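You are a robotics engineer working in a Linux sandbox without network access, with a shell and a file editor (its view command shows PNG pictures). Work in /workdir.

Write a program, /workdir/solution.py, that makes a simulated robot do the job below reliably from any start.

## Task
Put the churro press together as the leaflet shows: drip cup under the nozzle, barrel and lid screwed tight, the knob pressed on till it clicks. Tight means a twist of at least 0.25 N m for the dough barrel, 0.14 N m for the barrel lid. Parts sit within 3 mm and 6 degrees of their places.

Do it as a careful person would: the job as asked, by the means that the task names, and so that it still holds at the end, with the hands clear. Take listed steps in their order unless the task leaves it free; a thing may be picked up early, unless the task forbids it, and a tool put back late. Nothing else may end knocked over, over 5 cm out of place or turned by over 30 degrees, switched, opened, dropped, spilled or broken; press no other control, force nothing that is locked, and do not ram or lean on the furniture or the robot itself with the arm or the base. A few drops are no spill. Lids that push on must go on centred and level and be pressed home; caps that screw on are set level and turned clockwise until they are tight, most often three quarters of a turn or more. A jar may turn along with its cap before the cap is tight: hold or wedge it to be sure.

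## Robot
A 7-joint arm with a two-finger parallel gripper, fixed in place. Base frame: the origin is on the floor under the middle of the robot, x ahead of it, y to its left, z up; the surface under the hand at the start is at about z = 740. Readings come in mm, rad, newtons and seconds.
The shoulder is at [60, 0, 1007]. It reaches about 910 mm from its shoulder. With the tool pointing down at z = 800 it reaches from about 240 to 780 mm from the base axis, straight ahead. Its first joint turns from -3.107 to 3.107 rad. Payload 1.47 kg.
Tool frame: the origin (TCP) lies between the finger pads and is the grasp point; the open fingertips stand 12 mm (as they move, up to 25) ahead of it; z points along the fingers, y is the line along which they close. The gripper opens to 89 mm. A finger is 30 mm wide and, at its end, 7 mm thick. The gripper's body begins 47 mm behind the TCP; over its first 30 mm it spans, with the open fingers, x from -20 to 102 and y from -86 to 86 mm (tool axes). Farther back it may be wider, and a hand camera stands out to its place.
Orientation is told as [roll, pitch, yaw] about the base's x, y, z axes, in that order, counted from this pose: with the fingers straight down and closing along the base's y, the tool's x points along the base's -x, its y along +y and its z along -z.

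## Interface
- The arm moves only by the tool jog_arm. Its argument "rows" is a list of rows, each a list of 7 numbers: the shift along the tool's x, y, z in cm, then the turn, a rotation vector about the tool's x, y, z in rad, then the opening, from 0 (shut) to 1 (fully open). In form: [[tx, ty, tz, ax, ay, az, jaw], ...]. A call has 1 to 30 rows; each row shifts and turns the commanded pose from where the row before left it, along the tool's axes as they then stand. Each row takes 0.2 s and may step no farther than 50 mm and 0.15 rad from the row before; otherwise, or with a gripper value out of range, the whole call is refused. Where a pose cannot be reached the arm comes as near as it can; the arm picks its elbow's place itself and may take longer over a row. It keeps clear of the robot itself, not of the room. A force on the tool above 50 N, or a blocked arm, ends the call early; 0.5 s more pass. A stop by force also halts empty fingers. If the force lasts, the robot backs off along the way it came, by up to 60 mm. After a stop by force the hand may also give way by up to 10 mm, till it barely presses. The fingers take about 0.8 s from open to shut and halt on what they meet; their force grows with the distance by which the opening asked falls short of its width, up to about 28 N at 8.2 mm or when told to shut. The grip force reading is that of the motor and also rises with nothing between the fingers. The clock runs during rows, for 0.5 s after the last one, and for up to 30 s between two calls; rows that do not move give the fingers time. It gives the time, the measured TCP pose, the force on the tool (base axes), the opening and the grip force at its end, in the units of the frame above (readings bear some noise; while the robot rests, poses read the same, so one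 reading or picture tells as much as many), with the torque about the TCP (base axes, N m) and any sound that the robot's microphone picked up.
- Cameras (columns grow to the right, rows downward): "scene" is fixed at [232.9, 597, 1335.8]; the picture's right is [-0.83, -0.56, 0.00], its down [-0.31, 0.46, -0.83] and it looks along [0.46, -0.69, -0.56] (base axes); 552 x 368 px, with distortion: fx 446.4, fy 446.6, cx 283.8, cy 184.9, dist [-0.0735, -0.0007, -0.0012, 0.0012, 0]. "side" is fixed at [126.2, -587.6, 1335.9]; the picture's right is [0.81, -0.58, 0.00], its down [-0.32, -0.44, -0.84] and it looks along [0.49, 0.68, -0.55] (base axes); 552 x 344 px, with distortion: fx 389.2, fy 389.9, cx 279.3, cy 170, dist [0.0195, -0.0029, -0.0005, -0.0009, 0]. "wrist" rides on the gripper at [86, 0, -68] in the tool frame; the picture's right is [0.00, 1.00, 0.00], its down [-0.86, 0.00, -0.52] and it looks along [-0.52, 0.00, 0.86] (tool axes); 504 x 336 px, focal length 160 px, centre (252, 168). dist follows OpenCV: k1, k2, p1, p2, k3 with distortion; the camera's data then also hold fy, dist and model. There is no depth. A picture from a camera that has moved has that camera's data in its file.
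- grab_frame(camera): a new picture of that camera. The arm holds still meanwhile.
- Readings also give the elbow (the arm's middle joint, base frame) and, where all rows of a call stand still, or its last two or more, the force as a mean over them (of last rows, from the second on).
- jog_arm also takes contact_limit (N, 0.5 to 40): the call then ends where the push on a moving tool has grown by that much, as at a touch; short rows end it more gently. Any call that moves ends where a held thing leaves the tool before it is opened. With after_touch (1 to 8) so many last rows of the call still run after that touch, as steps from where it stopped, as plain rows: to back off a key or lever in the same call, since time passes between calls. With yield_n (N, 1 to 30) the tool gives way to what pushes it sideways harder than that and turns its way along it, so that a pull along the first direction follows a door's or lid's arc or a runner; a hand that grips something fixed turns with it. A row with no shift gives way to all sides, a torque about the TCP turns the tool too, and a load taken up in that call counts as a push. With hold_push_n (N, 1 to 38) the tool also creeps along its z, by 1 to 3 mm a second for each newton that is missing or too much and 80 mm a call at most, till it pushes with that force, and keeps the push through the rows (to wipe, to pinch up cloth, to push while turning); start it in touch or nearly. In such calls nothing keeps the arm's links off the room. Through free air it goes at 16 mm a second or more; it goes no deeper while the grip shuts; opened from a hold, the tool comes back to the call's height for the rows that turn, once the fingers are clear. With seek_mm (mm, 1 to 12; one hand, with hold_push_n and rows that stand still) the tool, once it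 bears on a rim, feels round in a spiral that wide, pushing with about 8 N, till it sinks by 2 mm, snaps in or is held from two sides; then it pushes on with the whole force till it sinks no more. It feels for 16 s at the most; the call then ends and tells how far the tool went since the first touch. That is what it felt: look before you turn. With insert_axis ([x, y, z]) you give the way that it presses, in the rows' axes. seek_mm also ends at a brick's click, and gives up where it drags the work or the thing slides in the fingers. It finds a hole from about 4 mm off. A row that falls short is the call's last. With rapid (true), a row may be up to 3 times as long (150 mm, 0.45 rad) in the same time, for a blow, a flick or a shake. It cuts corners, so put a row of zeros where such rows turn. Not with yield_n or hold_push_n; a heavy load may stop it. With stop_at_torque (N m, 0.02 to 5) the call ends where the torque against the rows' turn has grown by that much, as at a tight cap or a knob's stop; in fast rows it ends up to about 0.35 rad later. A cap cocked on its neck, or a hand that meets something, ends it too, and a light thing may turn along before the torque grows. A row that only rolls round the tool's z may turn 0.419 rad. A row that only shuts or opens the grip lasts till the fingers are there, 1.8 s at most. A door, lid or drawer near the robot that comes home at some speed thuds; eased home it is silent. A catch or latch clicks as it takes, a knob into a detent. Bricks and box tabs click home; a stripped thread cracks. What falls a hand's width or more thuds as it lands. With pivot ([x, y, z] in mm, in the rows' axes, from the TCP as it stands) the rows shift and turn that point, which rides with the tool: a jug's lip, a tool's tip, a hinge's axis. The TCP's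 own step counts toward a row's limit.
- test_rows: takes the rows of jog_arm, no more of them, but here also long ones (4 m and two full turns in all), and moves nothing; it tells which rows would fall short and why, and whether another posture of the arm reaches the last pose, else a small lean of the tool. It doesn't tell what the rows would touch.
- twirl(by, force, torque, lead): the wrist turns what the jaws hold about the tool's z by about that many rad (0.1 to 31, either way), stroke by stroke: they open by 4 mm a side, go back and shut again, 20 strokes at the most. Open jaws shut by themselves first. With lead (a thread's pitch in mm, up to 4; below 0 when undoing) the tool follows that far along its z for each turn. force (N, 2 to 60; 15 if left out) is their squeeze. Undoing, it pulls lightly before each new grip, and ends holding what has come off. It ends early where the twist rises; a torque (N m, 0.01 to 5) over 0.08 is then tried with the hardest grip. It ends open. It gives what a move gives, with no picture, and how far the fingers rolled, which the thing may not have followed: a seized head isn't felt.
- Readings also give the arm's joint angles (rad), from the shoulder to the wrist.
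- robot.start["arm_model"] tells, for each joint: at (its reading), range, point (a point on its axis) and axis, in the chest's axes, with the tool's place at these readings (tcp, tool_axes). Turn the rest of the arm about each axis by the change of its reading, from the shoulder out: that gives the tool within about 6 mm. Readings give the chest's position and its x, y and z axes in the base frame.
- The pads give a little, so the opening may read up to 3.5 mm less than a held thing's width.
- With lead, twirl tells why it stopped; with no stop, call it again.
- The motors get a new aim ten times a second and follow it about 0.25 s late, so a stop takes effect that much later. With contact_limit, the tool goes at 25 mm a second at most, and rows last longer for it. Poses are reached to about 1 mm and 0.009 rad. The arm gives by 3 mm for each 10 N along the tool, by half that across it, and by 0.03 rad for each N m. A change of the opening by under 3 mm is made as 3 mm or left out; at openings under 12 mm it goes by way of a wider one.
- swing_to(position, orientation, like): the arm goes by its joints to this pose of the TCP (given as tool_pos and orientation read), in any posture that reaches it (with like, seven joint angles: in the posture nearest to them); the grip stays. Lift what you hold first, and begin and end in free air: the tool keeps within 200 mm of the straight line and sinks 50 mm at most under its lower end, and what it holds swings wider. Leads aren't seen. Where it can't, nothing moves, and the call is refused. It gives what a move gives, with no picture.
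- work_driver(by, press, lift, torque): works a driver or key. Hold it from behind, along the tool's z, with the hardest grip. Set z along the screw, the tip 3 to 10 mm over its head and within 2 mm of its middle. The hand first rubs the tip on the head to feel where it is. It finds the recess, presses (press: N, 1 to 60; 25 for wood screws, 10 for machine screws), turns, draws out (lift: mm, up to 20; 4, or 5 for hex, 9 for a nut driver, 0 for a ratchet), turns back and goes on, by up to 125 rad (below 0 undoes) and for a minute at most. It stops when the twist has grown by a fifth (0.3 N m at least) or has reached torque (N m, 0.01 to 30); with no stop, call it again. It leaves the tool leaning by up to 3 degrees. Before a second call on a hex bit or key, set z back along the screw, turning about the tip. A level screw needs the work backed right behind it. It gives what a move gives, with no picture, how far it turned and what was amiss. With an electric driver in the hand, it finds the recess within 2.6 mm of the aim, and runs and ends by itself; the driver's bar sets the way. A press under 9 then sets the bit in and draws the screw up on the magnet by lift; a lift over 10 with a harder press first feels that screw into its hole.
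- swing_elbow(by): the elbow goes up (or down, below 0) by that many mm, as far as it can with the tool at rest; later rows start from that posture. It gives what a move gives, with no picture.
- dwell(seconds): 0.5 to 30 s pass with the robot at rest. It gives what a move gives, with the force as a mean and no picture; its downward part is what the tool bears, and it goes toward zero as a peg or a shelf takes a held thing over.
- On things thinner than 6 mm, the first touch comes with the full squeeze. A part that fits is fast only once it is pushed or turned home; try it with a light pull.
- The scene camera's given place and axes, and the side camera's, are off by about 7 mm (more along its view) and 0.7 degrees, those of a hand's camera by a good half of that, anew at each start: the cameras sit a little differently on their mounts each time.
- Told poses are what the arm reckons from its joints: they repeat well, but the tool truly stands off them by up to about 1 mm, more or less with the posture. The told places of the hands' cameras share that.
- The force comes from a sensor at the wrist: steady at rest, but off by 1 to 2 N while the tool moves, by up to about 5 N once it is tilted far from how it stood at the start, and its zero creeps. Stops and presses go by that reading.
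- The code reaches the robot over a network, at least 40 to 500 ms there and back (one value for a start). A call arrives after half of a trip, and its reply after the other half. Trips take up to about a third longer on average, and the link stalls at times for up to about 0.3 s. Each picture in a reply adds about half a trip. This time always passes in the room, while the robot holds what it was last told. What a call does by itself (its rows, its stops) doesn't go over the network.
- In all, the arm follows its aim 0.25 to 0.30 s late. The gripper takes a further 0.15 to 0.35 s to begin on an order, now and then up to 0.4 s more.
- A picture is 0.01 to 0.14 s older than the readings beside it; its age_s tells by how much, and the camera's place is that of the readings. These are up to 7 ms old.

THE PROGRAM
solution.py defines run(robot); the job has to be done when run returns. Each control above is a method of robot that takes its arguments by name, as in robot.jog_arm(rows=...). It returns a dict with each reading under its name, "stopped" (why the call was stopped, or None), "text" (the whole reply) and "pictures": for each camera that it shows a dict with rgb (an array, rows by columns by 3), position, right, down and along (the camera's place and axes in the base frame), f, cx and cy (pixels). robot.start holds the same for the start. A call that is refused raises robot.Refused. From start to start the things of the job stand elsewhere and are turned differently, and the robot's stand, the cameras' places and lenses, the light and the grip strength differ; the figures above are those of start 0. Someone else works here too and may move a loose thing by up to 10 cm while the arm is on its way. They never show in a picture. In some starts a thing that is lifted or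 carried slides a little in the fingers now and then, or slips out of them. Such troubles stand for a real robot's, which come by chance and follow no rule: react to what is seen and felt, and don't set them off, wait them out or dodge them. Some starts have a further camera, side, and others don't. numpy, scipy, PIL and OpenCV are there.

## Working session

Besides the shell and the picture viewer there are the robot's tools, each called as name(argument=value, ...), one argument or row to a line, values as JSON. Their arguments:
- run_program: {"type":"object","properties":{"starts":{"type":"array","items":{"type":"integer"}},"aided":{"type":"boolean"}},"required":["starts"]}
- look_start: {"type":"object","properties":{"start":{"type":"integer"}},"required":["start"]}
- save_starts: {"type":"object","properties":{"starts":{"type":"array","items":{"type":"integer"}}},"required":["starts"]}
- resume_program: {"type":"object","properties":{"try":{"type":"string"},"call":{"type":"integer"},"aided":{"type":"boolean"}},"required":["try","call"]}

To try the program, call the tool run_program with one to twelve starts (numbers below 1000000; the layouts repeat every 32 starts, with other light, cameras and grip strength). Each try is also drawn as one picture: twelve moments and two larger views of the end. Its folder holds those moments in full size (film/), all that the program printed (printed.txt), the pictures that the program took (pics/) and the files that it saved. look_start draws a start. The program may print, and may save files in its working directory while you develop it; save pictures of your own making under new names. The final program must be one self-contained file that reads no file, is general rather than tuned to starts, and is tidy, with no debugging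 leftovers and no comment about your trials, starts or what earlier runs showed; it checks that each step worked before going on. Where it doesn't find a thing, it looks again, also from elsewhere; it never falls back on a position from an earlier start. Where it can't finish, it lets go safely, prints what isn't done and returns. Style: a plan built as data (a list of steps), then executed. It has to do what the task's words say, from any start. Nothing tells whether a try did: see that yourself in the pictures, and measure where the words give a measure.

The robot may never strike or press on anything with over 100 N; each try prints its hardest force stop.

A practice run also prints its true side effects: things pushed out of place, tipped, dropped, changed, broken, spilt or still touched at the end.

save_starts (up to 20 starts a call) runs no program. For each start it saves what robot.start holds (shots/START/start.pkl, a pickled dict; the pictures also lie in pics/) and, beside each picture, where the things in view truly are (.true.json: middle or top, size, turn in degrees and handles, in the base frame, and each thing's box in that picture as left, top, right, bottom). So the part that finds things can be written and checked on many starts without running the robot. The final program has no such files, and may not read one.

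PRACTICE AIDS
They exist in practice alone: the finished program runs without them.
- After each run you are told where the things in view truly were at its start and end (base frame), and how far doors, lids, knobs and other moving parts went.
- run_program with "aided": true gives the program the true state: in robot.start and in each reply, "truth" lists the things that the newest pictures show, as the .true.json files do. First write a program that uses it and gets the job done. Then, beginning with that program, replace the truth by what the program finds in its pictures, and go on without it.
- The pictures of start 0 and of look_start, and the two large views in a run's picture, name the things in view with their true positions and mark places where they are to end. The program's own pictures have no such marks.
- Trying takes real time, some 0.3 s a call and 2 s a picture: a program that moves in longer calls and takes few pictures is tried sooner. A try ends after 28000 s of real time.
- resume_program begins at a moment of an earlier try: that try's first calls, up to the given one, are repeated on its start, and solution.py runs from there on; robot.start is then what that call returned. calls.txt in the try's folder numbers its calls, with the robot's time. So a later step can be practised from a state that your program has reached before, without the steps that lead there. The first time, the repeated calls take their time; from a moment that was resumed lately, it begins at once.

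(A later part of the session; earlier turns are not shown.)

```bash
cd /workdir && cat dev/harness.py dev/lib.py dev/build.sh dev/res.py dev/sub.py dev/e2.py
```

```text
# ======================= development harness =======================
import pickle as _pk, time as _tm, traceback as _tb
np.set_printoptions(suppress=True,precision=1,linewidth=200)
_LOG=[]; _TR={}
def _brief(r):
    skip=('t:','tool_pos','orientation','wrist_force','moment','opening','finger_force','joint','elbow','chest','mean force','stopped')
    ex=[l for l in r['text'].split('\n') if not l.startswith(skip)]
    return f"t{r['t']} {r['tool_pos']} {r['orientation']} F{r.get('mean force',r['wrist_force'])} o{r['opening']} g{r['finger_force']} {r['stopped'] or ''} {ex or ''}"
class _Robot:
    def __init__(s,r): s.r=r; s.start=r.start; s.Refused=r.Refused; s.n=0; s.last=r.start; s.shots=[]
    def __getattr__(s,name):
        def call(**kw):
            if _J: _ST[s.n]=_snap(_J[0])
            r=getattr(s.r,name)(**kw); s.n+=1
            for t in r.get('truth',[]) or []: _TR[t['name']]=t
            if name=='grab_frame':
                s.shots.append({'pictures':r['pictures'],'truth':r.get('truth'),'state':s.last,'rig':_snap(_J[0])['rig'] if _J else None,'call':s.n}); _say(f'#{s.n} PIC {len(s.shots)-1}')
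            else:
                s.last=r; _say(f"#{s.n} {name[:4]}{len(kw.get('rows',[]))} {({k:v for k,v in kw.items() if k not in('rows','insert_axis')}) or ''} {_brief(r)}")
            return r
        return call
_F=open('log.txt','w')
def _say(*a): print(*a,file=_F,flush=True)
def _err(thing):
    t=_TR.get({'stand':'press stand','press':'press stand'}.get(thing.name,thing.name))
    if t is None or thing.pose is None: return ""
    if not hasattr(thing.shape.solids[0],"top"): thing=replace(thing,shape=RING)
    c=thing.pose((18,0,47) if thing.name in('stand','press') else (0,0,thing.shape.height/2))
    return f"err{c-np.array(t['centre'])} true{t['centre']} y{t['yaw']:.0f} tilt{t['tilt']}"
def _enc(sh):
    N={k:v for k,v in globals().items() if isinstance(v,Shape)}
    def so(x):
        if isinstance(x,Mapped): return (so(x.solid),x.matrix,x.shift)
        return next((k,i) for k,v in N.items() for i,y in enumerate(v.solids) if y is x)
    return next((k for k,v in N.items() if v is sh),None) or ('STAND' if len(sh.solids)>1 else 'RING',[so(x) for x in sh.solids],sh.shiny)
def _wrap_sight(name):
    f=getattr(Sight,name)
    def g(self,views,thing,others,*a,**k):
        before=thing.pose; m=[]; me=Sight.merit
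        def merit(s,v,t,o):
            x=me(s,v,t,o); m.append(f"{s.support(v,t,o):.2f}/{s.tint(v,t,o):.2f}"); return x
        Sight.merit=merit
        ok=f(self,views,thing,others,*a,**k); Sight.merit=me
        p=thing.pose
        _say(f"     {name} {thing.name} {'ok' if ok else 'FAILED'} {' '.join(m[:6])}",*([] if p is None else [p.p,f"y{np.degrees(p.yaw):.1f} tilt{np.degrees(p.tilt):.1f}",'' if before is None else f"d{p.p-before.p}",_err(thing)]))
        _LOG.append((name,len(_R[0].shots)-1,len(views),thing.name,ok,mvec(self.mount),{t.name:(t.pose.p,t.pose.R,_enc(t.shape)) for t in [*others,thing] if t.pose is not None},None if before is None else (before.p,before.R)))
        return ok
    setattr(Sight,name,g)
def mvec(m): return np.r_[m.p,Rotation.from_matrix(m.R).as_rotvec()*100]
_wrap_sight('confirm'); _wrap_sight('search')
def _wrap_job(name):
    f=getattr(Job,name)
    def g(self,*a,**k):
        _say(f"== {name} {getattr(a[0],'name','') if a else ''}"); return f(self,*a,**k)
    setattr(Job,name,g)
for _n in ('pick','present','insert','inspect','find','let_go','recover','turn_up','put_down','view_from_above','coax','measure_stand'):
    if hasattr(Job,_n): _wrap_job(_n)
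_J=[]; _ST={}
_ji=Job.__init__
def _jinit(s,*a): _ji(s,*a); _J[:]=[s]
Job.__init__=_jinit
def _snap(j):
    f=lambda p:None if p is None else (p.p,p.R)
    return dict(mount=f(j.sight.mount),things={n:f(t.pose) for n,t in j.things.items()},trays=[f(t.pose) for t in j.trays],leaflet=j.leaflet and f(j.leaflet.pose),
        measured=j.measured,mounted=[t.name for t in j.mounted],placed=j.placed and j.placed.name,held=j.held and j.held.name,grip=f(j.grip),clicked=j.arm.clicked,jaw=j.arm.jaw,rig=(np.mean([r.p for r in j.arm.rigs],0),Rotation.from_matrix([r.R for r in j.arm.rigs]).mean().as_matrix()),misread=j.misread)
PARTS={s.part.name.split()[-1]:s.part for s in PLAN if s.part}
def restore(robot,run,call,st=None):
    st=st or _pk.load(open(f'/workdir/runs/{run}/states.pkl','rb'))[call]; F=lambda e:None if e is None else Frame(*e)
    robot.start=dict(robot.start); robot.start['pictures']=robot.grab_frame(camera='wrist')['pictures']
    if 'tool_pos' not in robot.start: robot.start.update({k:v for k,v in robot.dwell(seconds=.5).items() if k!='pictures'})
    j=Job(robot,PARTS.values()); j.sight.mount=F(st['mount']); j.arm.rigs=[F(st['rig'])]*30; j.misread=st.get('misread'); j.arm.jaw=st['jaw']
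    for n,e in st['things'].items(): j.things[n].pose=F(e)
    j.trays=[Thing('tray',TRAY,F(e)) for e in st['trays']]; j.leaflet=st['leaflet'] and Thing('leaflet',LEAFLET,F(st['leaflet']))
    j.measured=st['measured']; j.arm.clicked=st['clicked']; j.grip=F(st['grip']); j.mounted=[j.things[n] for n in st['mounted']]
    j.placed=j.things.get(st['placed']); j.held=j.things.get(st['held'])
    for p in PARTS.values():
        if j.things[p.name] in j.press(): j.things[p.name].shape=p.fitted or p.shape
    return j
def go_on(job,first,last=99):
    for step in PLAN[first:last]:
        if not carry_out(job,step,(Setback,job.arm.robot.Refused)): print('gave up',step.what); return False
    return True
def truth(n):
    t=next(v for k,v in _TR.items() if k.endswith(n)); return t['centre'],t['tilt']
_si=Setback.__init__
def _sinit(s,*a): _say('!!!! SETBACK',*a); Exception.__init__(s,*a)
Setback.__init__=_sinit
_run=run; _R=[None]
def run(robot):
    r=_R[0]=_Robot(robot); t0=_tm.process_time()
    try: _run(r)
    except Exception: _say(_tb.format_exc()); print(_tb.format_exc()[-600:])
    finally:
        _pk.dump(r.shots,open('shots.pkl','wb')); _pk.dump(_LOG,open('fits.pkl','wb')); _pk.dump(_ST,open('states.pkl','wb')); _pk.dump(robot.start,open('start.pkl','wb'))
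        print('calls',r.n,'pics',len(r.shots),'cpu',round(_tm.process_time()-t0))
import glob,pickle,time,json,sys,os
for f in sorted(glob.glob('/workdir/dev/src/[0-9]*.py')): exec(compile(open(f).read(),f,'exec'))
np.set_printoptions(suppress=True,precision=2,linewidth=170)
SH={'press stand':STAND,'drip cup':CUP,'star nozzle':NOZZLE,'sealing ring':RING,'plunger':PLUNGER,'cross handle':HANDLE,'dough barrel':BARREL,'barrel lid':LID,'top knob':KNOB}
def toolof(st): return Frame(np.array(st['tool_pos'],float),Rotation.from_euler('xyz',st['orientation']).as_matrix()@np.diag([-1.,1,-1]))
def views_of(run):
    S=[s for s in pickle.load(open(f'/workdir/runs/{run}/shots.pkl','rb')) if 'wrist' in s['pictures']]
    V=[]; st=pickle.load(open(f'/workdir/shots/{run.split("start")[1]}/start.pkl','rb')); rig=toolof(st).inverse()@camera_frame(st['pictures']['wrist'])
    for s in S:
        v=View(s['pictures']['wrist'],rig,s['state']['opening']); v.raw=s['pictures']['wrist']['rgb']; v.truth=s.get('truth'); V.append(v)
    return V
def true_things(truth):
    out={}
    for t in truth:
        if t['name'] not in SH: continue
        sh=SH[t['name']]; c=np.array(t['centre'],float); yaw=np.radians(t['yaw']); c[2]=t['foot_top_z'][0]
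        if sh is STAND: yaw-=PI/2; c-=18*heading(yaw)
        out[t['name']]=Thing(t['name'],sh,Frame.upright(c,yaw))
    return out
def overlay(sight,v,things,box=None,sc=3,others=None):
    im=cv2.resize(v.raw[...,::-1],None,fx=sc,fy=sc,interpolation=cv2.INTER_CUBIC)
    for t in things:
        pts,n,found,trust,off=sight.match(v,t,others or things,1.2)
        for q,w,o in zip((v.pixels(sight.camera(v),t.pose(pts))+.5)*sc-.5,trust,off):
            cv2.circle(im,(int(q[0]*16),int(q[1]*16)),16,(0,255,0) if w>.5 and abs(o)<.6 else (255,0,255),-1,cv2.LINE_AA,4)
    if box: im=im[int(box[1]*sc):int(box[3]*sc),int(box[0]*sc):int(box[2]*sc)]
    return im
def tile(ims,nc,path='/workdir/dev/a.png'):
    ims=list(ims)
    while len(ims)%nc: ims.append(ims[0]*0)
    cv2.imwrite(path,np.vstack([np.hstack(ims[i:i+nc]) for i in range(0,len(ims),nc)]))
def mvec(m): return np.r_[m.p,Rotation.from_matrix(m.R).as_rotvec()*100]
STARTS=(0,1,2,3,5,6,7,9,14,17,20,21)
def sight_of(s):
    S=Sight(); S.mount=Frame.upright((0,0,0)).nudged(np.array(json.load(open('/workdir/dev/cal.json'))[str(s)])); return S
NAMES={**SH,'stand':STAND}
def dec(e):
    if isinstance(e,str): return globals()[e]
    def so(x): return Mapped(so(x[0]),x[1],x[2]) if len(x)==3 else globals()[x[0]].solids[x[1]]
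    return replace(globals()[e[0]],solids=tuple(so(x) for x in e[1]),shiny=e[2])
def run_data(run):
    d=f'/workdir/runs/{run}/'; st=pickle.load(open(d+'start.pkl','rb')); rig='wrist' in st.get('pictures',{}) and toolof(st).inverse()@camera_frame(st['pictures']['wrist'])
    V=[]
    for s in pickle.load(open(d+'shots.pkl','rb')):
        if 'wrist' not in s['pictures']: V.append(None); continue
        v=View(s['pictures']['wrist'],Frame(*s['rig']) if s.get('rig') else rig,s['state']['opening']); v.raw=s['pictures']['wrist']['rgb']; v.truth=s.get('truth'); v.call=s['call']; V.append(v)
    F=[]
    for kind,k,n,name,ok,m,poses,before in pickle.load(open(d+'fits.pkl','rb')):
        S=Sight(); S.mount=Frame.upright((0,0,0)).nudged(m); T={a:Thing(a,dec(b[2]) if len(b)>2 else NAMES[a],Frame(*b[:2])) for a,b in poses.items()}
        F.append(dict(kind=kind,k=k,views=V[k-n+1:k+1],name=name,ok=ok,S=S,T=T,before=before and Frame(*before)))
    return V,F
def show_fit(f,box=(122,20,382,250),sc=2.5,refit=False):
    t=f['T'][f['name']]
    if refit: f['S'].fit(f['views'],{t:RESTING},f['T'].values(),reaches=(5,3.5,2.2,1.5,1.2))
    im=overlay(f['S'],f['views'][-1],[t],box,sc,list(f['T'].values())); cv2.putText(im,f"{f['k']} {f['name']}",(3,14),0,.5,(255,0,255),1); return im
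#!/bin/bash
cd /workdir; cat dev/src/[0-9]*.py > dev/clean.py
if [ "$1" = final ]; then cp dev/clean.py solution.py; else cat dev/clean.py dev/harness.py > solution.py; fi
python -c "import ast;ast.parse(open('solution.py').read())" && python -m pyflakes dev/clean.py 2>/dev/null; wc -l solution.py
# compact verdict from the truth saved with the last pictures of aided runs
import sys,glob,pickle,re,numpy as np
for d in sorted(glob.glob(f'/workdir/runs/{sys.argv[1]}*')):
    log=open(d+'/log.txt').read()
    sb=re.findall(r'SETBACK (.*)',log); sk=len(re.findall('seek_mm',log))
    weak=[(m[0],float(m[1])) for m in re.findall(r'confirm ([a-z ]+) ok (\d\.\d\d)/',log) if float(m[1])<0.45]
    fails=re.findall(r'(?:confirm|search) ([a-z ]+) FAILED',log)
    print(d.split('/')[-1],'setbacks',sb,'seeks',sk,'fails',fails,'weak',weak,'thud' if 'thud' in log else '','CRASH' if 'Traceback' in log else '')
def sub(f,a,b):
    f='/workdir/dev/src/'+{'g':'1_geometry','s':'2_shapes','v':'3_vision','a':'4_arm','j':'5_job'}[f]+'.py'
    s=open(f).read(); assert s.count(a)==1,(f,s.count(a),a); open(f,'w').write(s.replace(a,b))

def run(robot):
    j=Job(robot,PARTS.values()); a=j.arm; go_on(j,0,1); rng=np.random.default_rng(int(robot.start['tool_pos'][1]*10)%1000+int(j.stand.pose.p[0]))
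    for n in ('barrel','plunger','lid','handle','knob','cup','nozzle','ring'):
        P=PARTS[n]; t=j.things[P.name]
        try:
            j.pick(P,[0.0]); share=rng.uniform(.3,.7); xy=t.pose.p[:2]*(1-share)+share*j.stand.pose.p[:2]-(rng.uniform(20,120),0)
            h=max(P.entry,94)+25
            j.travel(j.carrying(np.r_[xy,TABLE+h],a.stance.facing).drawn_in()); a.grip(a.opening+14); j.held=None; t.pose=None
            robot.dwell(seconds=2)
            r=robot.grab_frame(camera='scene'); T=[x for x in r['truth'] if x['name']==P.name]
            print(n,xy.round(),h,[(x['centre'],x['tilt']) for x in T])
        except Setback as e: print(n,e); a.grip(WIDE); j.held=None; j.rise(60)
    for x in (570,480,620): j.overview(x)
    for n,P in PARTS.items():
        c,tilt=truth(n)
        if c[2]>700 and 350<c[0]<820:
            for lift,f in ((200,0),(110,.8)):
                try: j.travel(Stance(np.array(c)+lift*UP-25*heading(f),f).drawn_in(),WIDE); j.look()
                except Setback: pass
```

```bash
cd /workdir && dev/build.sh
```

```text
1727 solution.py
```

run_program(
  starts=[1,2,3,4,5,6,8,9],
  aided=true,
)

```text
start 1: the program ran to its end; ended at 606 s after 247 calls; force stops 0; side effects: churro handle is still touched; picture: runs/037_start1/film.png
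truly, at the start (base frame, mm): press stand middle [635.0, -30.0, 787.0], turned -90.0 degrees; drip cup middle [570.0, -225.0, 753.0], turned -90.0 degrees; star nozzle middle [585.0, 255.0, 753.0], turned -90.0 degrees; sealing ring middle [585.0, 168.0, 755.0], turned -90.0 degrees; plunger middle [705.0, 165.0, 827.0], turned -90.0 degrees; cross handle middle [660.0, -270.0, 753.0], turned -90.0 degrees; dough barrel middle [705.0, 250.0, 799.0], turned -90.0 degrees; barrel lid middle [570.0, -312.0, 753.0], turned -90.0 degrees; top knob middle [727.0, -270.0, 756.0], turned -90.0 degrees; grey spares tray middle [645.0, -270.0, 746.0], turned -90.0 degrees
truly, at the end (base frame, mm): press stand middle [635.0, -30.0, 787.0], turned -90.0 degrees; drip cup middle [655.0, -30.0, 763.0], turned -83.0 degrees; star nozzle middle [653.0, -31.0, 809.0], turned 167.0 degrees; sealing ring middle [652.0, -30.0, 821.0], turned 175.0 degrees; plunger middle [653.0, -31.0, 907.0], turned -104.0 degrees; cross handle middle [683.0, -9.0, 1021.0], turned -90.0 degrees; dough barrel middle [653.0, -30.0, 879.0], turned -135.0 degrees; barrel lid middle [653.0, -30.0, 933.0], turned -37.0 degrees; top knob middle [727.0, -270.0, 756.0], turned -90.0 degrees; churro press leaflet middle [905.0, 43.0, 873.0], turned -91.0 degrees; grey parts tray middle [645.0, 210.0, 746.0], turned -90.0 degrees; grey spares tray middle [645.0, -270.0, 746.0], turned -90.0 degrees
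While trying to lay the sealing ring on the nozzle: the sealing ring did not come up with the hand
e 1675, in g
    ok=f(self,views,thing,others,*a,**k); Sight.merit=me
  File "solution.py", line 596, in search
    poses = self.guesses(views, thing.shape, TABLE + thing.shape.rest, area, 5)
  File "solution.py", line 530, in guesses
    middle = np.r_[(outline.min(0) + outline.max(0))[:2] / 2, (shape.skin() @ lie.T)[:, 2].min()]
                                                               ~~~~~~~~~~^^
  File "solution.py", line 281, in skin
    return np.vstack([solid.skin() for solid in self.solids])
                      ^^^^^^^^^^
AttributeError: 'Mapped' object has no attribute 'skin'

calls 247 pics 64 cpu 43

start 2: the program ran to its end; ended at 638 s after 336 calls; force stops 0; side effects: none; picture: runs/037_start2/film.png
truly, at the start (base frame, mm): press stand middle [679.0, -74.0, 787.0], turned -95.0 degrees; drip cup middle [572.0, -281.0, 753.0], turned -91.0 degrees; star nozzle middle [585.0, 205.0, 753.0], turned -90.0 degrees; sealing ring middle [585.0, 118.0, 755.0], turned -90.0 degrees; plunger middle [705.0, 115.0, 827.0], turned -90.0 degrees; cross handle middle [662.0, -328.0, 753.0], turned -91.0 degrees; dough barrel middle [705.0, 200.0, 799.0], turned -90.0 degrees; barrel lid middle [571.0, -368.0, 753.0], turned -91.0 degrees; top knob middle [729.0, -329.0, 756.0], turned -91.0 degrees; grey spares tray middle [647.0, -327.0, 746.0], turned -91.0 degrees
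truly, at the end (base frame, mm): press stand middle [679.0, -74.0, 787.0], turned -95.0 degrees; drip cup middle [696.0, -75.0, 763.0], turned -126.0 degrees; star nozzle middle [696.0, -75.0, 809.0], turned 169.0 degrees; sealing ring middle [696.0, -76.0, 821.0], turned 179.0 degrees; plunger middle [697.0, -76.0, 907.0], turned -108.0 degrees; cross handle middle [696.0, -76.0, 973.0], turned -95.0 degrees; dough barrel middle [696.0, -76.0, 879.0], turned -134.0 degrees; barrel lid middle [696.0, -76.0, 933.0], turned -53.0 degrees; top knob middle [755.0, -146.0, 752.0], turned -36.0 degrees; churro press leaflet middle [917.0, -62.0, 873.0], turned -91.0 degrees; grey spares tray middle [647.0, -327.0, 746.0], turned -91.0 degrees; grey parts tray middle [645.0, 160.0, 746.0], turned -90.0 degrees
While trying to press the top knob on till it clicks: the top knob did not click
While trying to press the top knob on till it clicks: there is no clear way
While trying to press the top knob on till it clicks: there is no clear way
While trying to press the top knob on till it clicks: there is no clear way
While trying to press the top knob on till it clicks: there is no clear way
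While trying to press the top knob on till it clicks: there is no clear way
Not done: press the top knob on till it clicks
While taking the hand away: there is no clear way
calls 336 pics 87 cpu 80

start 3: the program ran to its end; ended at 555 s after 269 calls; force stops 0; side effects: none; picture: runs/037_start3/film.png
truly, at the start (base frame, mm): press stand middle [668.0, -113.0, 787.0], turned -1.0 degrees; drip cup middle [570.0, -325.0, 753.0], turned -90.0 degrees; star nozzle middle [584.0, 153.0, 753.0], turned -87.0 degrees; sealing ring middle [589.0, 66.0, 755.0], turned -87.0 degrees; plunger middle [709.0, 70.0, 827.0], turned -87.0 degrees; cross handle middle [660.0, -370.0, 753.0], turned -90.0 degrees; dough barrel middle [704.0, 155.0, 799.0], turned -87.0 degrees; barrel lid middle [570.0, -412.0, 753.0], turned -90.0 degrees; top knob middle [727.0, -370.0, 756.0], turned -90.0 degrees; grey parts tray middle [646.0, 112.0, 746.0], turned -87.0 degrees
truly, at the end (base frame, mm): press stand middle [668.0, -112.0, 787.0], turned -1.0 degrees; drip cup middle [669.0, -94.0, 763.0], turned -14.0 degrees; star nozzle middle [669.0, -95.0, 809.0], turned -177.0 degrees; sealing ring middle [668.0, -96.0, 821.0], turned 169.0 degrees; plunger middle [669.0, -95.0, 907.0], turned -102.0 degrees; cross handle middle [669.0, -95.0, 973.0], turned -2.0 degrees; dough barrel middle [668.0, -95.0, 879.0], turned -144.0 degrees; barrel lid middle [668.0, -95.0, 933.0], turned -43.0 degrees; top knob middle [669.0, -95.0, 994.0], turned -91.0 degrees; grey parts tray middle [646.0, 112.0, 746.0], turned -87.0 degrees
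calls 269 pics 62 cpu 47

start 4: the program ran to its end; ended at 519 s after 256 calls; force stops 0; side effects: none; picture: runs/037_start4/film.png
truly, at the start (base frame, mm): press stand middle [638.0, -31.0, 787.0], turned -90.0 degrees; drip cup middle [564.0, -227.0, 753.0], turned -89.0 degrees; star nozzle middle [572.0, 247.0, 753.0], turned -87.0 degrees; sealing ring middle [578.0, 160.0, 755.0], turned -87.0 degrees; plunger middle [698.0, 164.0, 827.0], turned -87.0 degrees; cross handle middle [655.0, -270.0, 753.0], turned -89.0 degrees; dough barrel middle [693.0, 249.0, 799.0], turned -87.0 degrees; barrel lid middle [566.0, -314.0, 753.0], turned -89.0 degrees; top knob middle [722.0, -269.0, 756.0], turned -89.0 degrees; grey spares tray middle [640.0, -271.0, 746.0], turned -89.0 degrees
truly, at the end (base frame, mm): press stand middle [639.0, -30.0, 787.0], turned -90.0 degrees; drip cup middle [656.0, -31.0, 763.0], turned -122.0 degrees; star nozzle middle [657.0, -29.0, 809.0], turned 178.0 degrees; sealing ring middle [656.0, -29.0, 821.0], turned 175.0 degrees; plunger middle [656.0, -30.0, 907.0], turned -103.0 degrees; cross handle middle [657.0, -31.0, 973.0], turned -89.0 degrees; dough barrel middle [656.0, -30.0, 879.0], turned -131.0 degrees; barrel lid middle [656.0, -30.0, 933.0], turned -41.0 degrees; top knob middle [656.0, -30.0, 994.0], turned -91.0 degrees; grey parts tray middle [635.0, 206.0, 746.0], turned -87.0 degrees; grey spares tray middle [640.0, -271.0, 746.0], turned -89.0 degrees
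calls 256 pics 61 cpu 45

start 5: the program ran to its end; ended at 604 s after 267 calls; force stops 0; side effects: none; picture: runs/037_start5/film.png
truly, at the start (base frame, mm): press stand middle [636.0, 70.0, 787.0], turned -90.0 degrees; drip cup middle [570.0, -125.0, 753.0], turned -90.0 degrees; star nozzle middle [565.0, 349.0, 753.0], turned -84.0 degrees; sealing ring middle [574.0, 262.0, 755.0], turned -84.0 degrees; plunger middle [694.0, 272.0, 827.0], turned -84.0 degrees; cross handle middle [660.0, -170.0, 753.0], turned -90.0 degrees; dough barrel middle [685.0, 356.0, 799.0], turned -84.0 degrees; barrel lid middle [570.0, -212.0, 753.0], turned -90.0 degrees; top knob middle [727.0, -170.0, 756.0], turned -90.0 degrees; grey parts tray middle [629.0, 310.0, 746.0], turned -84.0 degrees
truly, at the end (base frame, mm): press stand middle [635.0, 70.0, 787.0], turned -90.0 degrees; drip cup middle [653.0, 70.0, 763.0], turned -123.0 degrees; star nozzle middle [652.0, 71.0, 809.0], turned -166.0 degrees; sealing ring middle [653.0, 71.0, 821.0], turned -173.0 degrees; plunger middle [653.0, 70.0, 907.0], turned -100.0 degrees; cross handle middle [653.0, 69.0, 973.0], turned 90.0 degrees; dough barrel middle [653.0, 70.0, 879.0], turned -154.0 degrees; barrel lid middle [653.0, 70.0, 933.0], turned -38.0 degrees; top knob middle [653.0, 70.0, 994.0], turned -81.0 degrees; grey spares tray middle [645.0, -170.0, 746.0], turned -90.0 degrees
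While trying to put the star nozzle into the collar: the arm was stopped: stopped in row 4: the held thing left the tool; the commanded pose is now the measured one
calls 267 pics 63 cpu 48

start 6: the program ran to its end; ended at 504 s after 244 calls; force stops 0; side effects: none; picture: runs/037_start6/film.png
truly, at the start (base frame, mm): press stand middle [678.0, -54.0, 787.0], turned 14.0 degrees; drip cup middle [572.0, -221.0, 753.0], turned -91.0 degrees; star nozzle middle [588.0, 255.0, 753.0], turned -91.0 degrees; sealing ring middle [587.0, 168.0, 755.0], turned -91.0 degrees; plunger middle [707.0, 163.0, 827.0], turned -91.0 degrees; cross handle middle [661.0, -267.0, 753.0], turned -91.0 degrees; dough barrel middle [708.0, 248.0, 799.0], turned -91.0 degrees; barrel lid middle [571.0, -308.0, 753.0], turned -91.0 degrees; top knob middle [728.0, -268.0, 756.0], turned -91.0 degrees; grey parts tray middle [648.0, 209.0, 746.0], turned -91.0 degrees
truly, at the end (base frame, mm): press stand middle [678.0, -54.0, 787.0], turned 14.0 degrees; drip cup middle [674.0, -38.0, 763.0], turned -116.0 degrees; star nozzle middle [674.0, -38.0, 809.0], turned -171.0 degrees; sealing ring middle [674.0, -38.0, 821.0], turned 177.0 degrees; plunger middle [674.0, -37.0, 907.0], turned -109.0 degrees; cross handle middle [674.0, -37.0, 973.0], turned 13.0 degrees; dough barrel middle [674.0, -37.0, 879.0], turned -135.0 degrees; barrel lid middle [674.0, -37.0, 933.0], turned -32.0 degrees; top knob middle [674.0, -37.0, 994.0], turned -105.0 degrees; grey parts tray middle [648.0, 209.0, 746.0], turned -91.0 degrees; grey spares tray middle [646.0, -267.0, 746.0], turned -91.0 degrees
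calls 244 pics 58 cpu 41

start 8: the program ran to its end; ended at 557 s after 243 calls; force stops 0; side effects: none; picture: runs/037_start8/film.png
truly, at the start (base frame, mm): press stand middle [636.0, -80.0, 787.0], turned -90.0 degrees; drip cup middle [570.0, -275.0, 753.0], turned -90.0 degrees; star nozzle middle [585.0, 205.0, 753.0], turned -90.0 degrees; sealing ring middle [585.0, 118.0, 755.0], turned -90.0 degrees; plunger middle [705.0, 115.0, 827.0], turned -90.0 degrees; cross handle middle [660.0, -320.0, 753.0], turned -90.0 degrees; dough barrel middle [705.0, 200.0, 799.0], turned -90.0 degrees; barrel lid middle [570.0, -362.0, 753.0], turned -90.0 degrees; top knob middle [727.0, -320.0, 756.0], turned -90.0 degrees; grey spares tray middle [645.0, -320.0, 746.0], turned -90.0 degrees
truly, at the end (base frame, mm): press stand middle [635.0, -80.0, 787.0], turned -90.0 degrees; drip cup middle [652.0, -80.0, 763.0], turned -53.0 degrees; star nozzle middle [653.0, -80.0, 809.0], turned 169.0 degrees; sealing ring middle [653.0, -80.0, 821.0], turned 171.0 degrees; plunger middle [653.0, -80.0, 907.0], turned -110.0 degrees; cross handle middle [652.0, -80.0, 973.0], turned -90.0 degrees; dough barrel middle [653.0, -80.0, 879.0], turned -140.0 degrees; barrel lid middle [653.0, -80.0, 933.0], turned -35.0 degrees; top knob middle [653.0, -80.0, 994.0], turned -88.0 degrees; grey parts tray middle [645.0, 160.0, 746.0], turned -90.0 degrees
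calls 243 pics 58 cpu 40

start 9: the program ran to its end; ended at 555 s after 250 calls; force stops 0; side effects: none; picture: runs/037_start9/film.png
truly, at the start (base frame, mm): press stand middle [711.0, -114.0, 787.0], turned 102.0 degrees; drip cup middle [570.0, -325.0, 753.0], turned -90.0 degrees; star nozzle middle [569.0, 151.0, 753.0], turned -87.0 degrees; sealing ring middle [575.0, 64.0, 755.0], turned -87.0 degrees; plunger middle [695.0, 68.0, 827.0], turned -87.0 degrees; cross handle middle [660.0, -370.0, 753.0], turned -90.0 degrees; dough barrel middle [690.0, 153.0, 799.0], turned -87.0 degrees; barrel lid middle [570.0, -412.0, 753.0], turned -90.0 degrees; top knob middle [727.0, -370.0, 756.0], turned -90.0 degrees
truly, at the end (base frame, mm): press stand middle [685.0, -111.0, 787.0], turned 102.0 degrees; drip cup middle [667.0, -114.0, 763.0], turned -46.0 degrees; star nozzle middle [668.0, -115.0, 809.0], turned -172.0 degrees; sealing ring middle [667.0, -115.0, 821.0], turned 169.0 degrees; plunger middle [668.0, -115.0, 907.0], turned -104.0 degrees; cross handle middle [668.0, -115.0, 973.0], turned -78.0 degrees; dough barrel middle [668.0, -115.0, 879.0], turned -142.0 degrees; barrel lid middle [668.0, -115.0, 933.0], turned -55.0 degrees; top knob middle [668.0, -115.0, 994.0], turned -94.0 degrees; grey parts tray middle [632.0, 109.0, 746.0], turned -87.0 degrees
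calls 250 pics 61 cpu 42
```

```bash
cd /workdir && python dev/res.py 037 && tail -40 runs/037_start1/log.txt | cut -c1-260
```

```text
037_start1 setbacks ['the sealing ring did not come up with the hand'] seeks 3 fails ['sealing ring', 'sealing ring', 'plunger', 'plunger', 'plunger', 'plunger', 'plunger', 'plunger', 'plunger', 'press'] weak []  CRASH
037_start2 setbacks ['the top knob did not click', 'there is no clear way', 'there is no clear way', 'there is no clear way', 'there is no clear way', 'there is no clear way', 'there is no clear way'] seeks 0 fails ['star nozzle', 'top knob', 'top knob', 'top knob', 'top knob', 'top knob', 'top knob', 'top knob', 'top knob', 'top knob', 'top knob'] weak [('top knob', 0.4), ('top knob', 0.38), ('top knob', 0.44)] thud 
037_start3 setbacks [] seeks 1 fails ['cross handle'] weak []  
037_start4 setbacks [] seeks 1 fails ['top knob'] weak []  
037_start5 setbacks ['the arm was stopped: stopped in row 4: the held thing left the tool; the commanded pose is now the measured one'] seeks 0 fails ['star nozzle'] weak []  
037_start6 setbacks [] seeks 1 fails [] weak []  
037_start8 setbacks [] seeks 1 fails [] weak [('dough barrel', 0.29), ('dough barrel', 0.4)]  
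037_start9 setbacks [] seeks 0 fails [] weak [('top knob', 0.4), ('top knob', 0.42)]  
#247 PIC 63
     confirm cross handle ok 0.72/0.53 0.71/0.53 0.71/0.53 0.47/0.49 0.40/0.44 [ 683.2   -7.8 1012.9] y-90.4 tilt0.5 d[-0.  -0.4 -2.3] err[0.3 1.3 0.9] true[683.0, -9.0, 1021.0] y-90 tilt0
     confirm press FAILED 0.37/0.24 [652.7 -29.1 740. ] y179.7 tilt0.0 d[0. 0. 0.] err[-0.3  1.   0. ] true[635.0, -30.0, 787.0] y-90 tilt0
Traceback (most recent call last):
  File "solution.py", line 1723, in run
    try: _run(r)
         ~~~~^^^
  File "solution.py", line 1624, in run
    if not carry_out(job, step, troubles):
           ~~~~~~~~~^^^^^^^^^^^^^^^^^^^^^
  File "solution.py", line 1614, in carry_out
    step.skill(job, *[step.part] * bool(step.part))
    ~~~~~~~~~~^^^^^^^^^^^^^^^^^^^^^^^^^^^^^^^^^^^^^
  File "solution.py", line 1520, in lower_in
    self.present(part)
    ~~~~~~~~~~~~^^^^^^
  File "solution.py", line 1686, in g
    _say(f"== {name} {getattr(a[0],'name','') if a else ''}"); return f(self,*a,**k)
                                                                      ~^^^^^^^^^^^^^
  File "solution.py", line 1256, in present
    self.look_at_work()
    ~~~~~~~~~~~~~~~~~^^
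  File "solution.py", line 1241, in look_at_work
    self.track_press([view])
    ~~~~~~~~~~~~~~~~^^^^^^^^
  File "solution.py", line 970, in track_press
    if not (self.sight.confirm(views, body, others) or self.sight.search(views, body, others, around(before.p, 130))):
                                                       ~~~~~~~~~~~~~~~~~^^^^^^^^^^^^^^^^^^^^^^^^^^^^^^^^^^^^^^^^^^^^
  File "solution.py", line 1675, in g
    ok=f(self,views,thing,others,*a,**k); Sight.merit=me
  File "solution.py", line 596, in search
    poses = self.guesses(views, thing.shape, TABLE + thing.shape.rest, area, 5)
  File "solution.py", line 530, in guesses
    middle = np.r_[(outline.min(0) + outline.max(0))[:2] / 2, (shape.skin() @ lie.T)[:, 2].min()]
                                                               ~~~~~~~~~~^^
  File "solution.py", line 281, in skin
    return np.vstack([solid.skin() for solid in self.solids])
                      ^^^^^^^^^^
AttributeError: 'Mapped' object has no attribute 'skin'
```

```bash
cd /workdir && awk '/== present top knob/{f=1} f' runs/037_start2/log.txt | head -120 | cut -c1-250
```

```text
== present top knob
== pick top knob
#213 jog_7  t453.7 [674.6, -302.6, 1032.8] [0.002, 0.12, 3.082] F[0.4, -0.1, 0.1] o88.8 g0.1  
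#214 jog_4  t455.7 [704.0, -316.5, 944.6] [0.0, 0.115, 3.083] F[0.6, 0.0, -0.1] o48.3 g0.1  
#215 PIC 54
     confirm top knob ok 0.62/0.91 [ 727.7 -329.   743.6] y0.0 tilt0.0 d[-0.9 -1.5 -0.1] err[-1.3  0.  -0.3] true[729.0, -329.0, 756.0] y-91 tilt0
#216 jog_5  t458.0 [725.8, -328.2, 808.2] [-0.004, 0.12, 3.086] F[0.6, 0.2, 0.1] o48.3 g0.0  
#217 PIC 55
     confirm top knob FAILED 0.05/0.91 [ 727.7 -329.   743.6] y0.0 tilt0.0 d[0. 0. 0.] err[ 3.7 65.  -0.3] true[724.0, -394.0, 756.0] y-94 tilt0
#218 jog_7  t460.2 [714.9, -322.7, 878.4] [0.002, 0.128, 3.087] F[0.7, -0.1, 0.1] o48.3 g0.0  
#219 jog_3  t461.8 [703.7, -318.1, 945.5] [0.004, 0.117, 3.088] F[0.6, 0.0, 0.1] o48.3 g0.0  
#220 PIC 56
     confirm top knob FAILED 0.24/0.81 [ 727.7 -329.   743.6] y0.0 tilt0.0 d[0. 0. 0.] err[ 3.7 65.  -0.3] true[724.0, -394.0, 756.0] y-94 tilt0
== find 
#221 jog_4  t463.6 [675.5, -304.8, 1029.5] [-0.005, 0.12, 3.086] F[0.4, 0.2, 0.0] o48.3 g0.1  
#222 jog_5  t465.3 [569.5, -189.4, 1030.3] [0.005, 0.333, -3.138] F[0.5, 0.0, 0.3] o48.3 g0.1  
#223 jog_3  t466.6 [570.4, -190.2, 985.4] [-0.002, 0.34, -3.14] F[0.8, -0.1, 0.3] o88.4 g0.0  
#224 PIC 57
#225 jog_2  t467.9 [570.2, -190.3, 1030.0] [-0.002, 0.34, -3.14] F[0.6, 0.0, 0.4] o88.4 g0.1  
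#226 jog_6  t469.9 [570.9, 0.1, 1030.2] [-0.001, 0.34, 3.136] F[0.9, 0.2, 0.6] o88.4 g0.2  
#227 jog_3  t471.1 [570.2, 0.4, 984.3] [0.003, 0.344, -3.136] F[0.8, 0.3, 0.1] o88.4 g0.0  
#228 PIC 58
#229 jog_3  t472.5 [570.3, -0.0, 1030.5] [-0.003, 0.347, -3.14] F[0.8, 0.1, 0.6] o88.4 g0.1  
#230 jog_6  t474.4 [570.3, 190.1, 1029.5] [-0.004, 0.335, 3.138] F[0.8, 0.1, 0.3] o88.4 g0.1  
#231 jog_2  t475.4 [570.3, 189.4, 985.1] [0.004, 0.34, 3.14] F[0.4, -0.3, 0.4] o88.4 g0.1  
#232 PIC 59
     search top knob ok 0.81/0.54 0.83/0.54 0.23/0.45 0.19/0.05 0.29/0.24 [ 722.  -392.7  746.2] y0.0 tilt0.0  err[-2.   1.3  2.4] true[724.0, -394.0, 756.0] y-94 tilt0
#233 jog_2  t479.7 [570.1, 189.9, 1030.6] [0.0, 0.342, 3.14] F[0.3, -0.2, 0.4] o88.4 g0.0  
#234 jog_14  t483.3 [698.5, -373.3, 1029.6] [0.004, 0.358, 2.009] F[0.4, 0.2, 0.4] o88.4 g0.1  
#235 jog_6  t485.3 [719.2, -384.2, 812.8] [-0.005, 0.361, 2.006] F[0.4, 0.2, 0.0] o48.3 g0.1  
#236 PIC 60
     confirm top knob ok 0.40/0.88 [ 722.8 -393.7  746.1] y0.0 tilt0.0 d[ 0.8 -0.9 -0.1] err[-1.2  0.3  2.3] true[724.0, -394.0, 756.0] y-94 tilt0
#237 jog_10 {'contact_limit': 5.0} t488.1 [719.7, -384.8, 775.4] [-0.005, 0.36, 2.006] F[0.4, 0.2, 0.2] o48.3 g0.0  
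#238 jog_1  t490.1 [719.3, -384.5, 775.2] [-0.005, 0.36, 2.006] F[0.45, 0.24, 0.18] o25.6 g27.8  
#239 jog_4  t491.5 [718.9, -384.1, 800.3] [0.004, 0.363, 2.009] F[0.5, 0.4, -0.2] o25.6 g28.0  
#240 PIC 61
     confirm top knob ok 0.50/0.84 0.60/0.84 0.59/0.83 0.50/0.82 0.17/0.91 [ 721.7 -391.1  765.9] y-65.0 tilt0.5 d[-1.   2.  -3.4] err[-1.3  3.  -3. ] true[723.0, -394.0, 781.0] y-94 tilt0
#241 jog_10  t494.5 [691.4, -368.2, 1049.1] [-0.002, 0.358, 2.007] F[0.5, 0.4, 0.1] o25.6 g27.4  
#242 jog_11  t497.4 [668.2, -71.9, 1049.3] [0.003, 0.36, 3.024] F[0.7, 0.2, 0.2] o25.2 g28.6  
#243 jog_2  t498.4 [666.6, -72.2, 1049.2] [0.003, 0.36, 3.023] F[0.7, 0.1, 0.2] o25.2 g28.0  
#244 PIC 62
     confirm top knob ok 0.53/0.59 0.62/0.61 0.32/0.67 0.31/0.64 0.35/0.54 [ 671.3  -72.7 1012.3] y-6.9 tilt0.7 d[-1.9  0.4 -2.2] err[-4.6  1.3 -6.5] true[676.0, -74.0, 1031.0] y-37 tilt7
     confirm press ok 0.64/0.48 [694.5 -75.5 739.4] y175.3 tilt0.0 d[-0.4 -0.1 -0.6] err[-2.4 -0.  -0.6] true[679.0, -74.0, 787.0] y-95 tilt0
#245 jog_4  t500.2 [690.8, -75.4, 1033.6] [-0.005, 0.379, 3.021] F[0.8, 0.0, 0.7] o25.2 g27.6  
#246 PIC 63
     confirm top knob ok 0.60/0.63 0.56/0.65 0.28/0.69 0.30/0.58 0.34/0.56 [696.5 -75.5 997.9] y-6.9 tilt0.1 d[ 0.7 -0.   0.9] err[-3.5  1.5 -5.9] true[700.0, -77.0, 1016.0] y-37 tilt6
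#247 jog_2  t501.5 [690.8, -75.3, 1029.6] [-0.005, 0.379, 3.021] F[0.4, 0.0, 0.5] o25.2 g27.9  
#248 jog_2  t502.6 [689.4, -75.2, 1029.9] [-0.005, 0.379, 3.021] F[0.7, 0.1, 0.2] o25.2 g28.5  
#249 jog_2  t503.6 [690.8, -75.2, 1029.8] [-0.005, 0.379, 3.021] F[0.5, 0.1, 0.2] o25.2 g28.0  
#250 jog_2  t504.6 [689.4, -75.2, 1029.7] [-0.005, 0.379, 3.021] F[0.7, 0.1, 0.5] o25.2 g27.6  
== insert top knob
#251 jog_8 {'contact_limit': 4.0} t506.9 [689.6, -75.2, 1021.2] [-0.005, 0.379, 3.021] F[0.5, 0.2, 0.4] o25.2 g27.7  
#252 jog_3 {'contact_limit': 4.0} t508.1 [690.0, -75.0, 1020.5] [-0.005, 0.382, 3.021] F[-0.5, 0.1, 4.2] o25.2 g28.0  
== let_go 
#253 jog_1  t509.3 [690.0, -74.9, 1017.5] [-0.005, 0.382, 3.021] F[0.05, 0.1, 1.77] o40.7 g0.0  ['heard: thud']
#254 jog_3  t510.6 [689.8, -75.3, 1038.9] [0.002, 0.377, 3.023] F[0.4, 0.1, 0.4] o40.7 g0.0  
#255 jog_1  t512.2 [689.8, -75.2, 1038.9] [0.002, 0.377, 3.023] F[0.37, 0.04, 0.46] o0.0 g17.9  
#256 jog_5  t513.9 [695.9, -75.5, 1038.4] [-0.002, 0.005, 3.021] F[0.2, -0.2, 0.1] o0.0 g17.9  
#257 jog_11 {'contact_limit': 4.0} t516.7 [695.6, -75.8, 1025.5] [0.0, 0.007, 3.021] F[0.3, -0.1, 0.0] o0.0 g18.1  
#258 jog_5  t518.3 [696.0, -75.0, 1044.2] [0.0, -0.005, 3.03] F[0.3, 0.1, 0.1] o0.0 g17.9  
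!!!! SETBACK the top knob did not click
== recover top knob
#259 jog_1  t519.5 [696.0, -75.1, 1044.2] [0.0, -0.005, 3.03] F[0.34, 0.1, 0.08] o14.1 g0.1  
#260 jog_4  t521.0 [684.1, -73.7, 1074.2] [0.0, -0.005, 3.03] F[0.2, 0.1, -0.1] o14.1 g0.0  
== measure_stand 
== inspect top knob
#261 jog_2  t522.1 [660.0, -71.5, 1048.2] [-0.002, 0.001, 3.021] F[-0.1, 0.1, -0.1] o84.0 g0.1  
#262 PIC 64
     confirm press ok 0.71/0.48 [693.7 -75.9 738.8] y175.4 tilt0.0 d[-1.2 -0.4 -1.2] err[-3.2 -0.4 -1.2] true[679.0, -74.0, 787.0] y-95 tilt0
     confirm top knob FAILED 0.12/0.03 [694.3 -75.8 982. ] y-6.9 tilt0.0 d[0. 0. 0.] err[-60.7  70.2 242.1] true[755.0, -146.0, 752.0] y-36 tilt80
#263 jog_12  t525.5 [677.6, -106.3, 1048.1] [0.002, 0.0, -2.058] F[0.3, 0.0, -0.2] o88.8 g0.0  
#264 PIC 65
     confirm press ok 0.64/0.48 [694.9 -76.2 739.1] y175.4 tilt0.0 d[ 1.2 -0.3 -0.9] err[-2.  -0.7 -0.9] true[679.0, -74.0, 787.0] y-95 tilt0
     confirm top knob FAILED 0.20/0.03 0.20/0.03 0.22/0.04 [694.3 -75.8 982. ] y-6.9 tilt0.0 d[0. 0. 0.] err[-60.7  70.2 242.1] true[755.0, -146.0, 752.0] y-36 tilt80
#265 jog_22  t531.1 [686.0, -42.5, 1048.0] [0.0, 0.0, 1.813] F[0.3, -0.2, -0.2] o88.8 g0.1  
#266 PIC 66
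     confirm press ok 0.69/0.38 [695.6 -74.3 739.1] y175.4 tilt0.0 d[ 1.8  1.6 -0.9] err[-1.4  1.2 -0.9] true[679.0, -74.0, 787.0] y-95 tilt0
     confirm top knob FAILED 0.19/0.02 0.22/0.04 0.21/0.05 [694.3 -75.8 982. ] y-6.9 tilt0.0 d[0. 0. 0.] err[-60.7  70.2 242.1] true[755.0, -146.0, 752.0] y-36 tilt80
== present top knob
== pick top knob
== find 
#267 jog_13  t534.8 [570.5, -189.7, 1048.9] [0.003, 0.337, -3.136] F[0.5, -0.2, 0.5] o88.8 g0.0  
#268 jog_3  t536.0 [569.8, -189.1, 984.2] [-0.005, 0.34, -3.14] F[0.4, -0.1, 0.7] o88.8 g0.0  
#269 PIC 67
#270 jog_3  t537.4 [569.7, -189.7, 1030.5] [0.003, 0.337, -3.138] F[0.4, 0.0, 0.3] o88.8 g0.0  
#271 jog_6  t539.2 [570.4, 0.4, 1030.6] [-0.002, 0.344, 3.138] F[0.4, -0.4, 0.9] o88.8 g0.1  
#272 jog_3  t540.5 [570.0, -0.3, 984.6] [-0.002, 0.344, 3.136] F[0.7, -0.1, 0.4] o88.8 g0.1  
#273 PIC 68
#274 jog_3  t541.9 [570.5, -0.2, 1030.0] [0.004, 0.337, 3.14] F[0.3, -0.2, 0.4] o88.8 g0.1  
#275 jog_6  t543.8 [569.2, 190.0, 1030.4] [-0.002, 0.344, -3.14] F[0.5, -0.2, 0.6] o88.8 g0.0  
#276 jog_3  t545.0 [569.9, 190.1, 984.3] [0.002, 0.338, -3.138] F[0.5, -0.1, 0.6] o88.8 g0.2  
#277 PIC 69
     search top knob ok 0.16/0.05 0.43/0.36 0.14/0.01 0.14/0.27 0.25/0.26 0.50/0.12 [ 533.1 -238.2  742.9] y0.0 tilt2.8  err[-221.4  -92.4    3.1] true[755.0, -146.0, 752.0] y-36 tilt80
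#278 jog_3  t551.4 [569.8, 189.7, 1030.4] [0.001, 0.341, -3.14] F[0.5, -0.3, 0.5] o88.8 g0.0  
#279 jog_11  t554.2 [532.5, -238.7, 1029.2] [-0.003, 0.004, -2.806] F[0.2, 0.1, 0.1] o88.8 g0.1  
#280 jog_3  t556.0 [533.6, -237.9, 944.9] [-0.004, -0.009, -2.815] F[0.2, -0.1, -0.1] o48.1 g0.0  
#281 PIC 70
     confirm top knob ok 0.45/0.79 [ 537.  -242.1  742.8] y0.0 tilt0.0 d[ 3.9 -4.  -0.1] err[-218.   -96.1    3. ] true[755.0, -146.0, 752.0] y-36 tilt80
#282 jog_5  t559.0 [537.6, -242.0, 805.9] [-0.002, 0.007, -3.007] F[0.0, -0.3, 0.0] o48.1 g0.0  
#283 PIC 71
     confirm top knob FAILED 0.28/0.79 [ 537.  -242.1  742.8] y0.0 tilt0.0 d[0. 0. 0.] err[-218.   -96.1    3. ] true[755.0, -146.0, 752.0] y-36 tilt80
#284 jog_7  t561.1 [537.6, -241.7, 876.1] [0.0, 0.009, -3.007] F[0.0, 0.1, 0.0] o48.1 g0.1  
#285 jog_3  t563.7 [537.4, -242.6, 945.2] [0.005, 0.002, -3.007] F[0.0, 0.1, -0.1] o48.1 g0.1  
#286 PIC 72
     confirm top knob ok 0.38/0.79 [ 535.3 -239.4  742.9] y0.0 tilt0.0 d[-1.6  2.7  0.1] err[-219.7  -93.4    3.1] true[755.0, -146.0, 752.0] y-36 tilt80
#287 jog_5  t566.7 [534.2, -238.8, 806.3] [-0.007, -0.009, -2.812] F[-0.1, 0.0, -0.1] o48.1 g0.0  
#288 PIC 73
     confirm top knob FAILED 0.28/0.84 [ 535.3 -239.4  742.9] y0.0 tilt0.0 d[0. 0. 0.] err[-219.7  -93.4    3.1] true[755.0, -146.0, 752.0] y-36 tilt80
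#289 jog_7  t568.9 [534.2, -238.5, 876.7] [0.002, -0.005, -2.812] F[0.0, 0.0, -0.4] o48.1 g0.1  
#290 jog_3  t571.4 [535.0, -239.7, 944.9] [0.002, -0.005, -2.812] F[0.2, 0.1, -0.3] o48.1 g0.2  
#291 PIC 74
     confirm top knob ok 0.44/0.75 [ 536.9 -239.2  742.9] y0.0 tilt0.0 d[ 1.6  0.2 -0.1] err[-218.1  -93.2    3. ] true[755.0, -146.0, 752.0] y-36 tilt80
#292 jog_5  t574.4 [537.9, -238.3, 806.2] [0.0, 0.003, -3.002] F[0.2, -0.1, -0.2] o48.1 g0.0  
#293 PIC 75
     confirm top knob FAILED 0.34/0.85 [ 536.9 -239.2  742.9] y0.0 tilt0.0 d[0. 0. 0.] err[-218.1  -93.2    3. ] true[755.0, -146.0, 752.0] y-36 tilt80
#294 jog_7  t576.6 [538.3, -238.4, 876.6] [0.0, 0.003, -3.002] F[0.0, -0.2, -0.1] o48.1 g0.2  
#295 jog_3  t579.1 [535.7, -239.5, 945.3] [0.0, 0.002, -3.011] F[0.0, 0.2, -0.2] o48.1 g0.0  
#296 PIC 76
     confirm top knob FAILED 0.36/0.81 [ 536.9 -239.2  742.9] y0.0 tilt0.0 d[0. 0. 0.] err[-218.1  -93.2    3. ] true[755.0, -146.0, 752.0] y-36 tilt80
== find 
```

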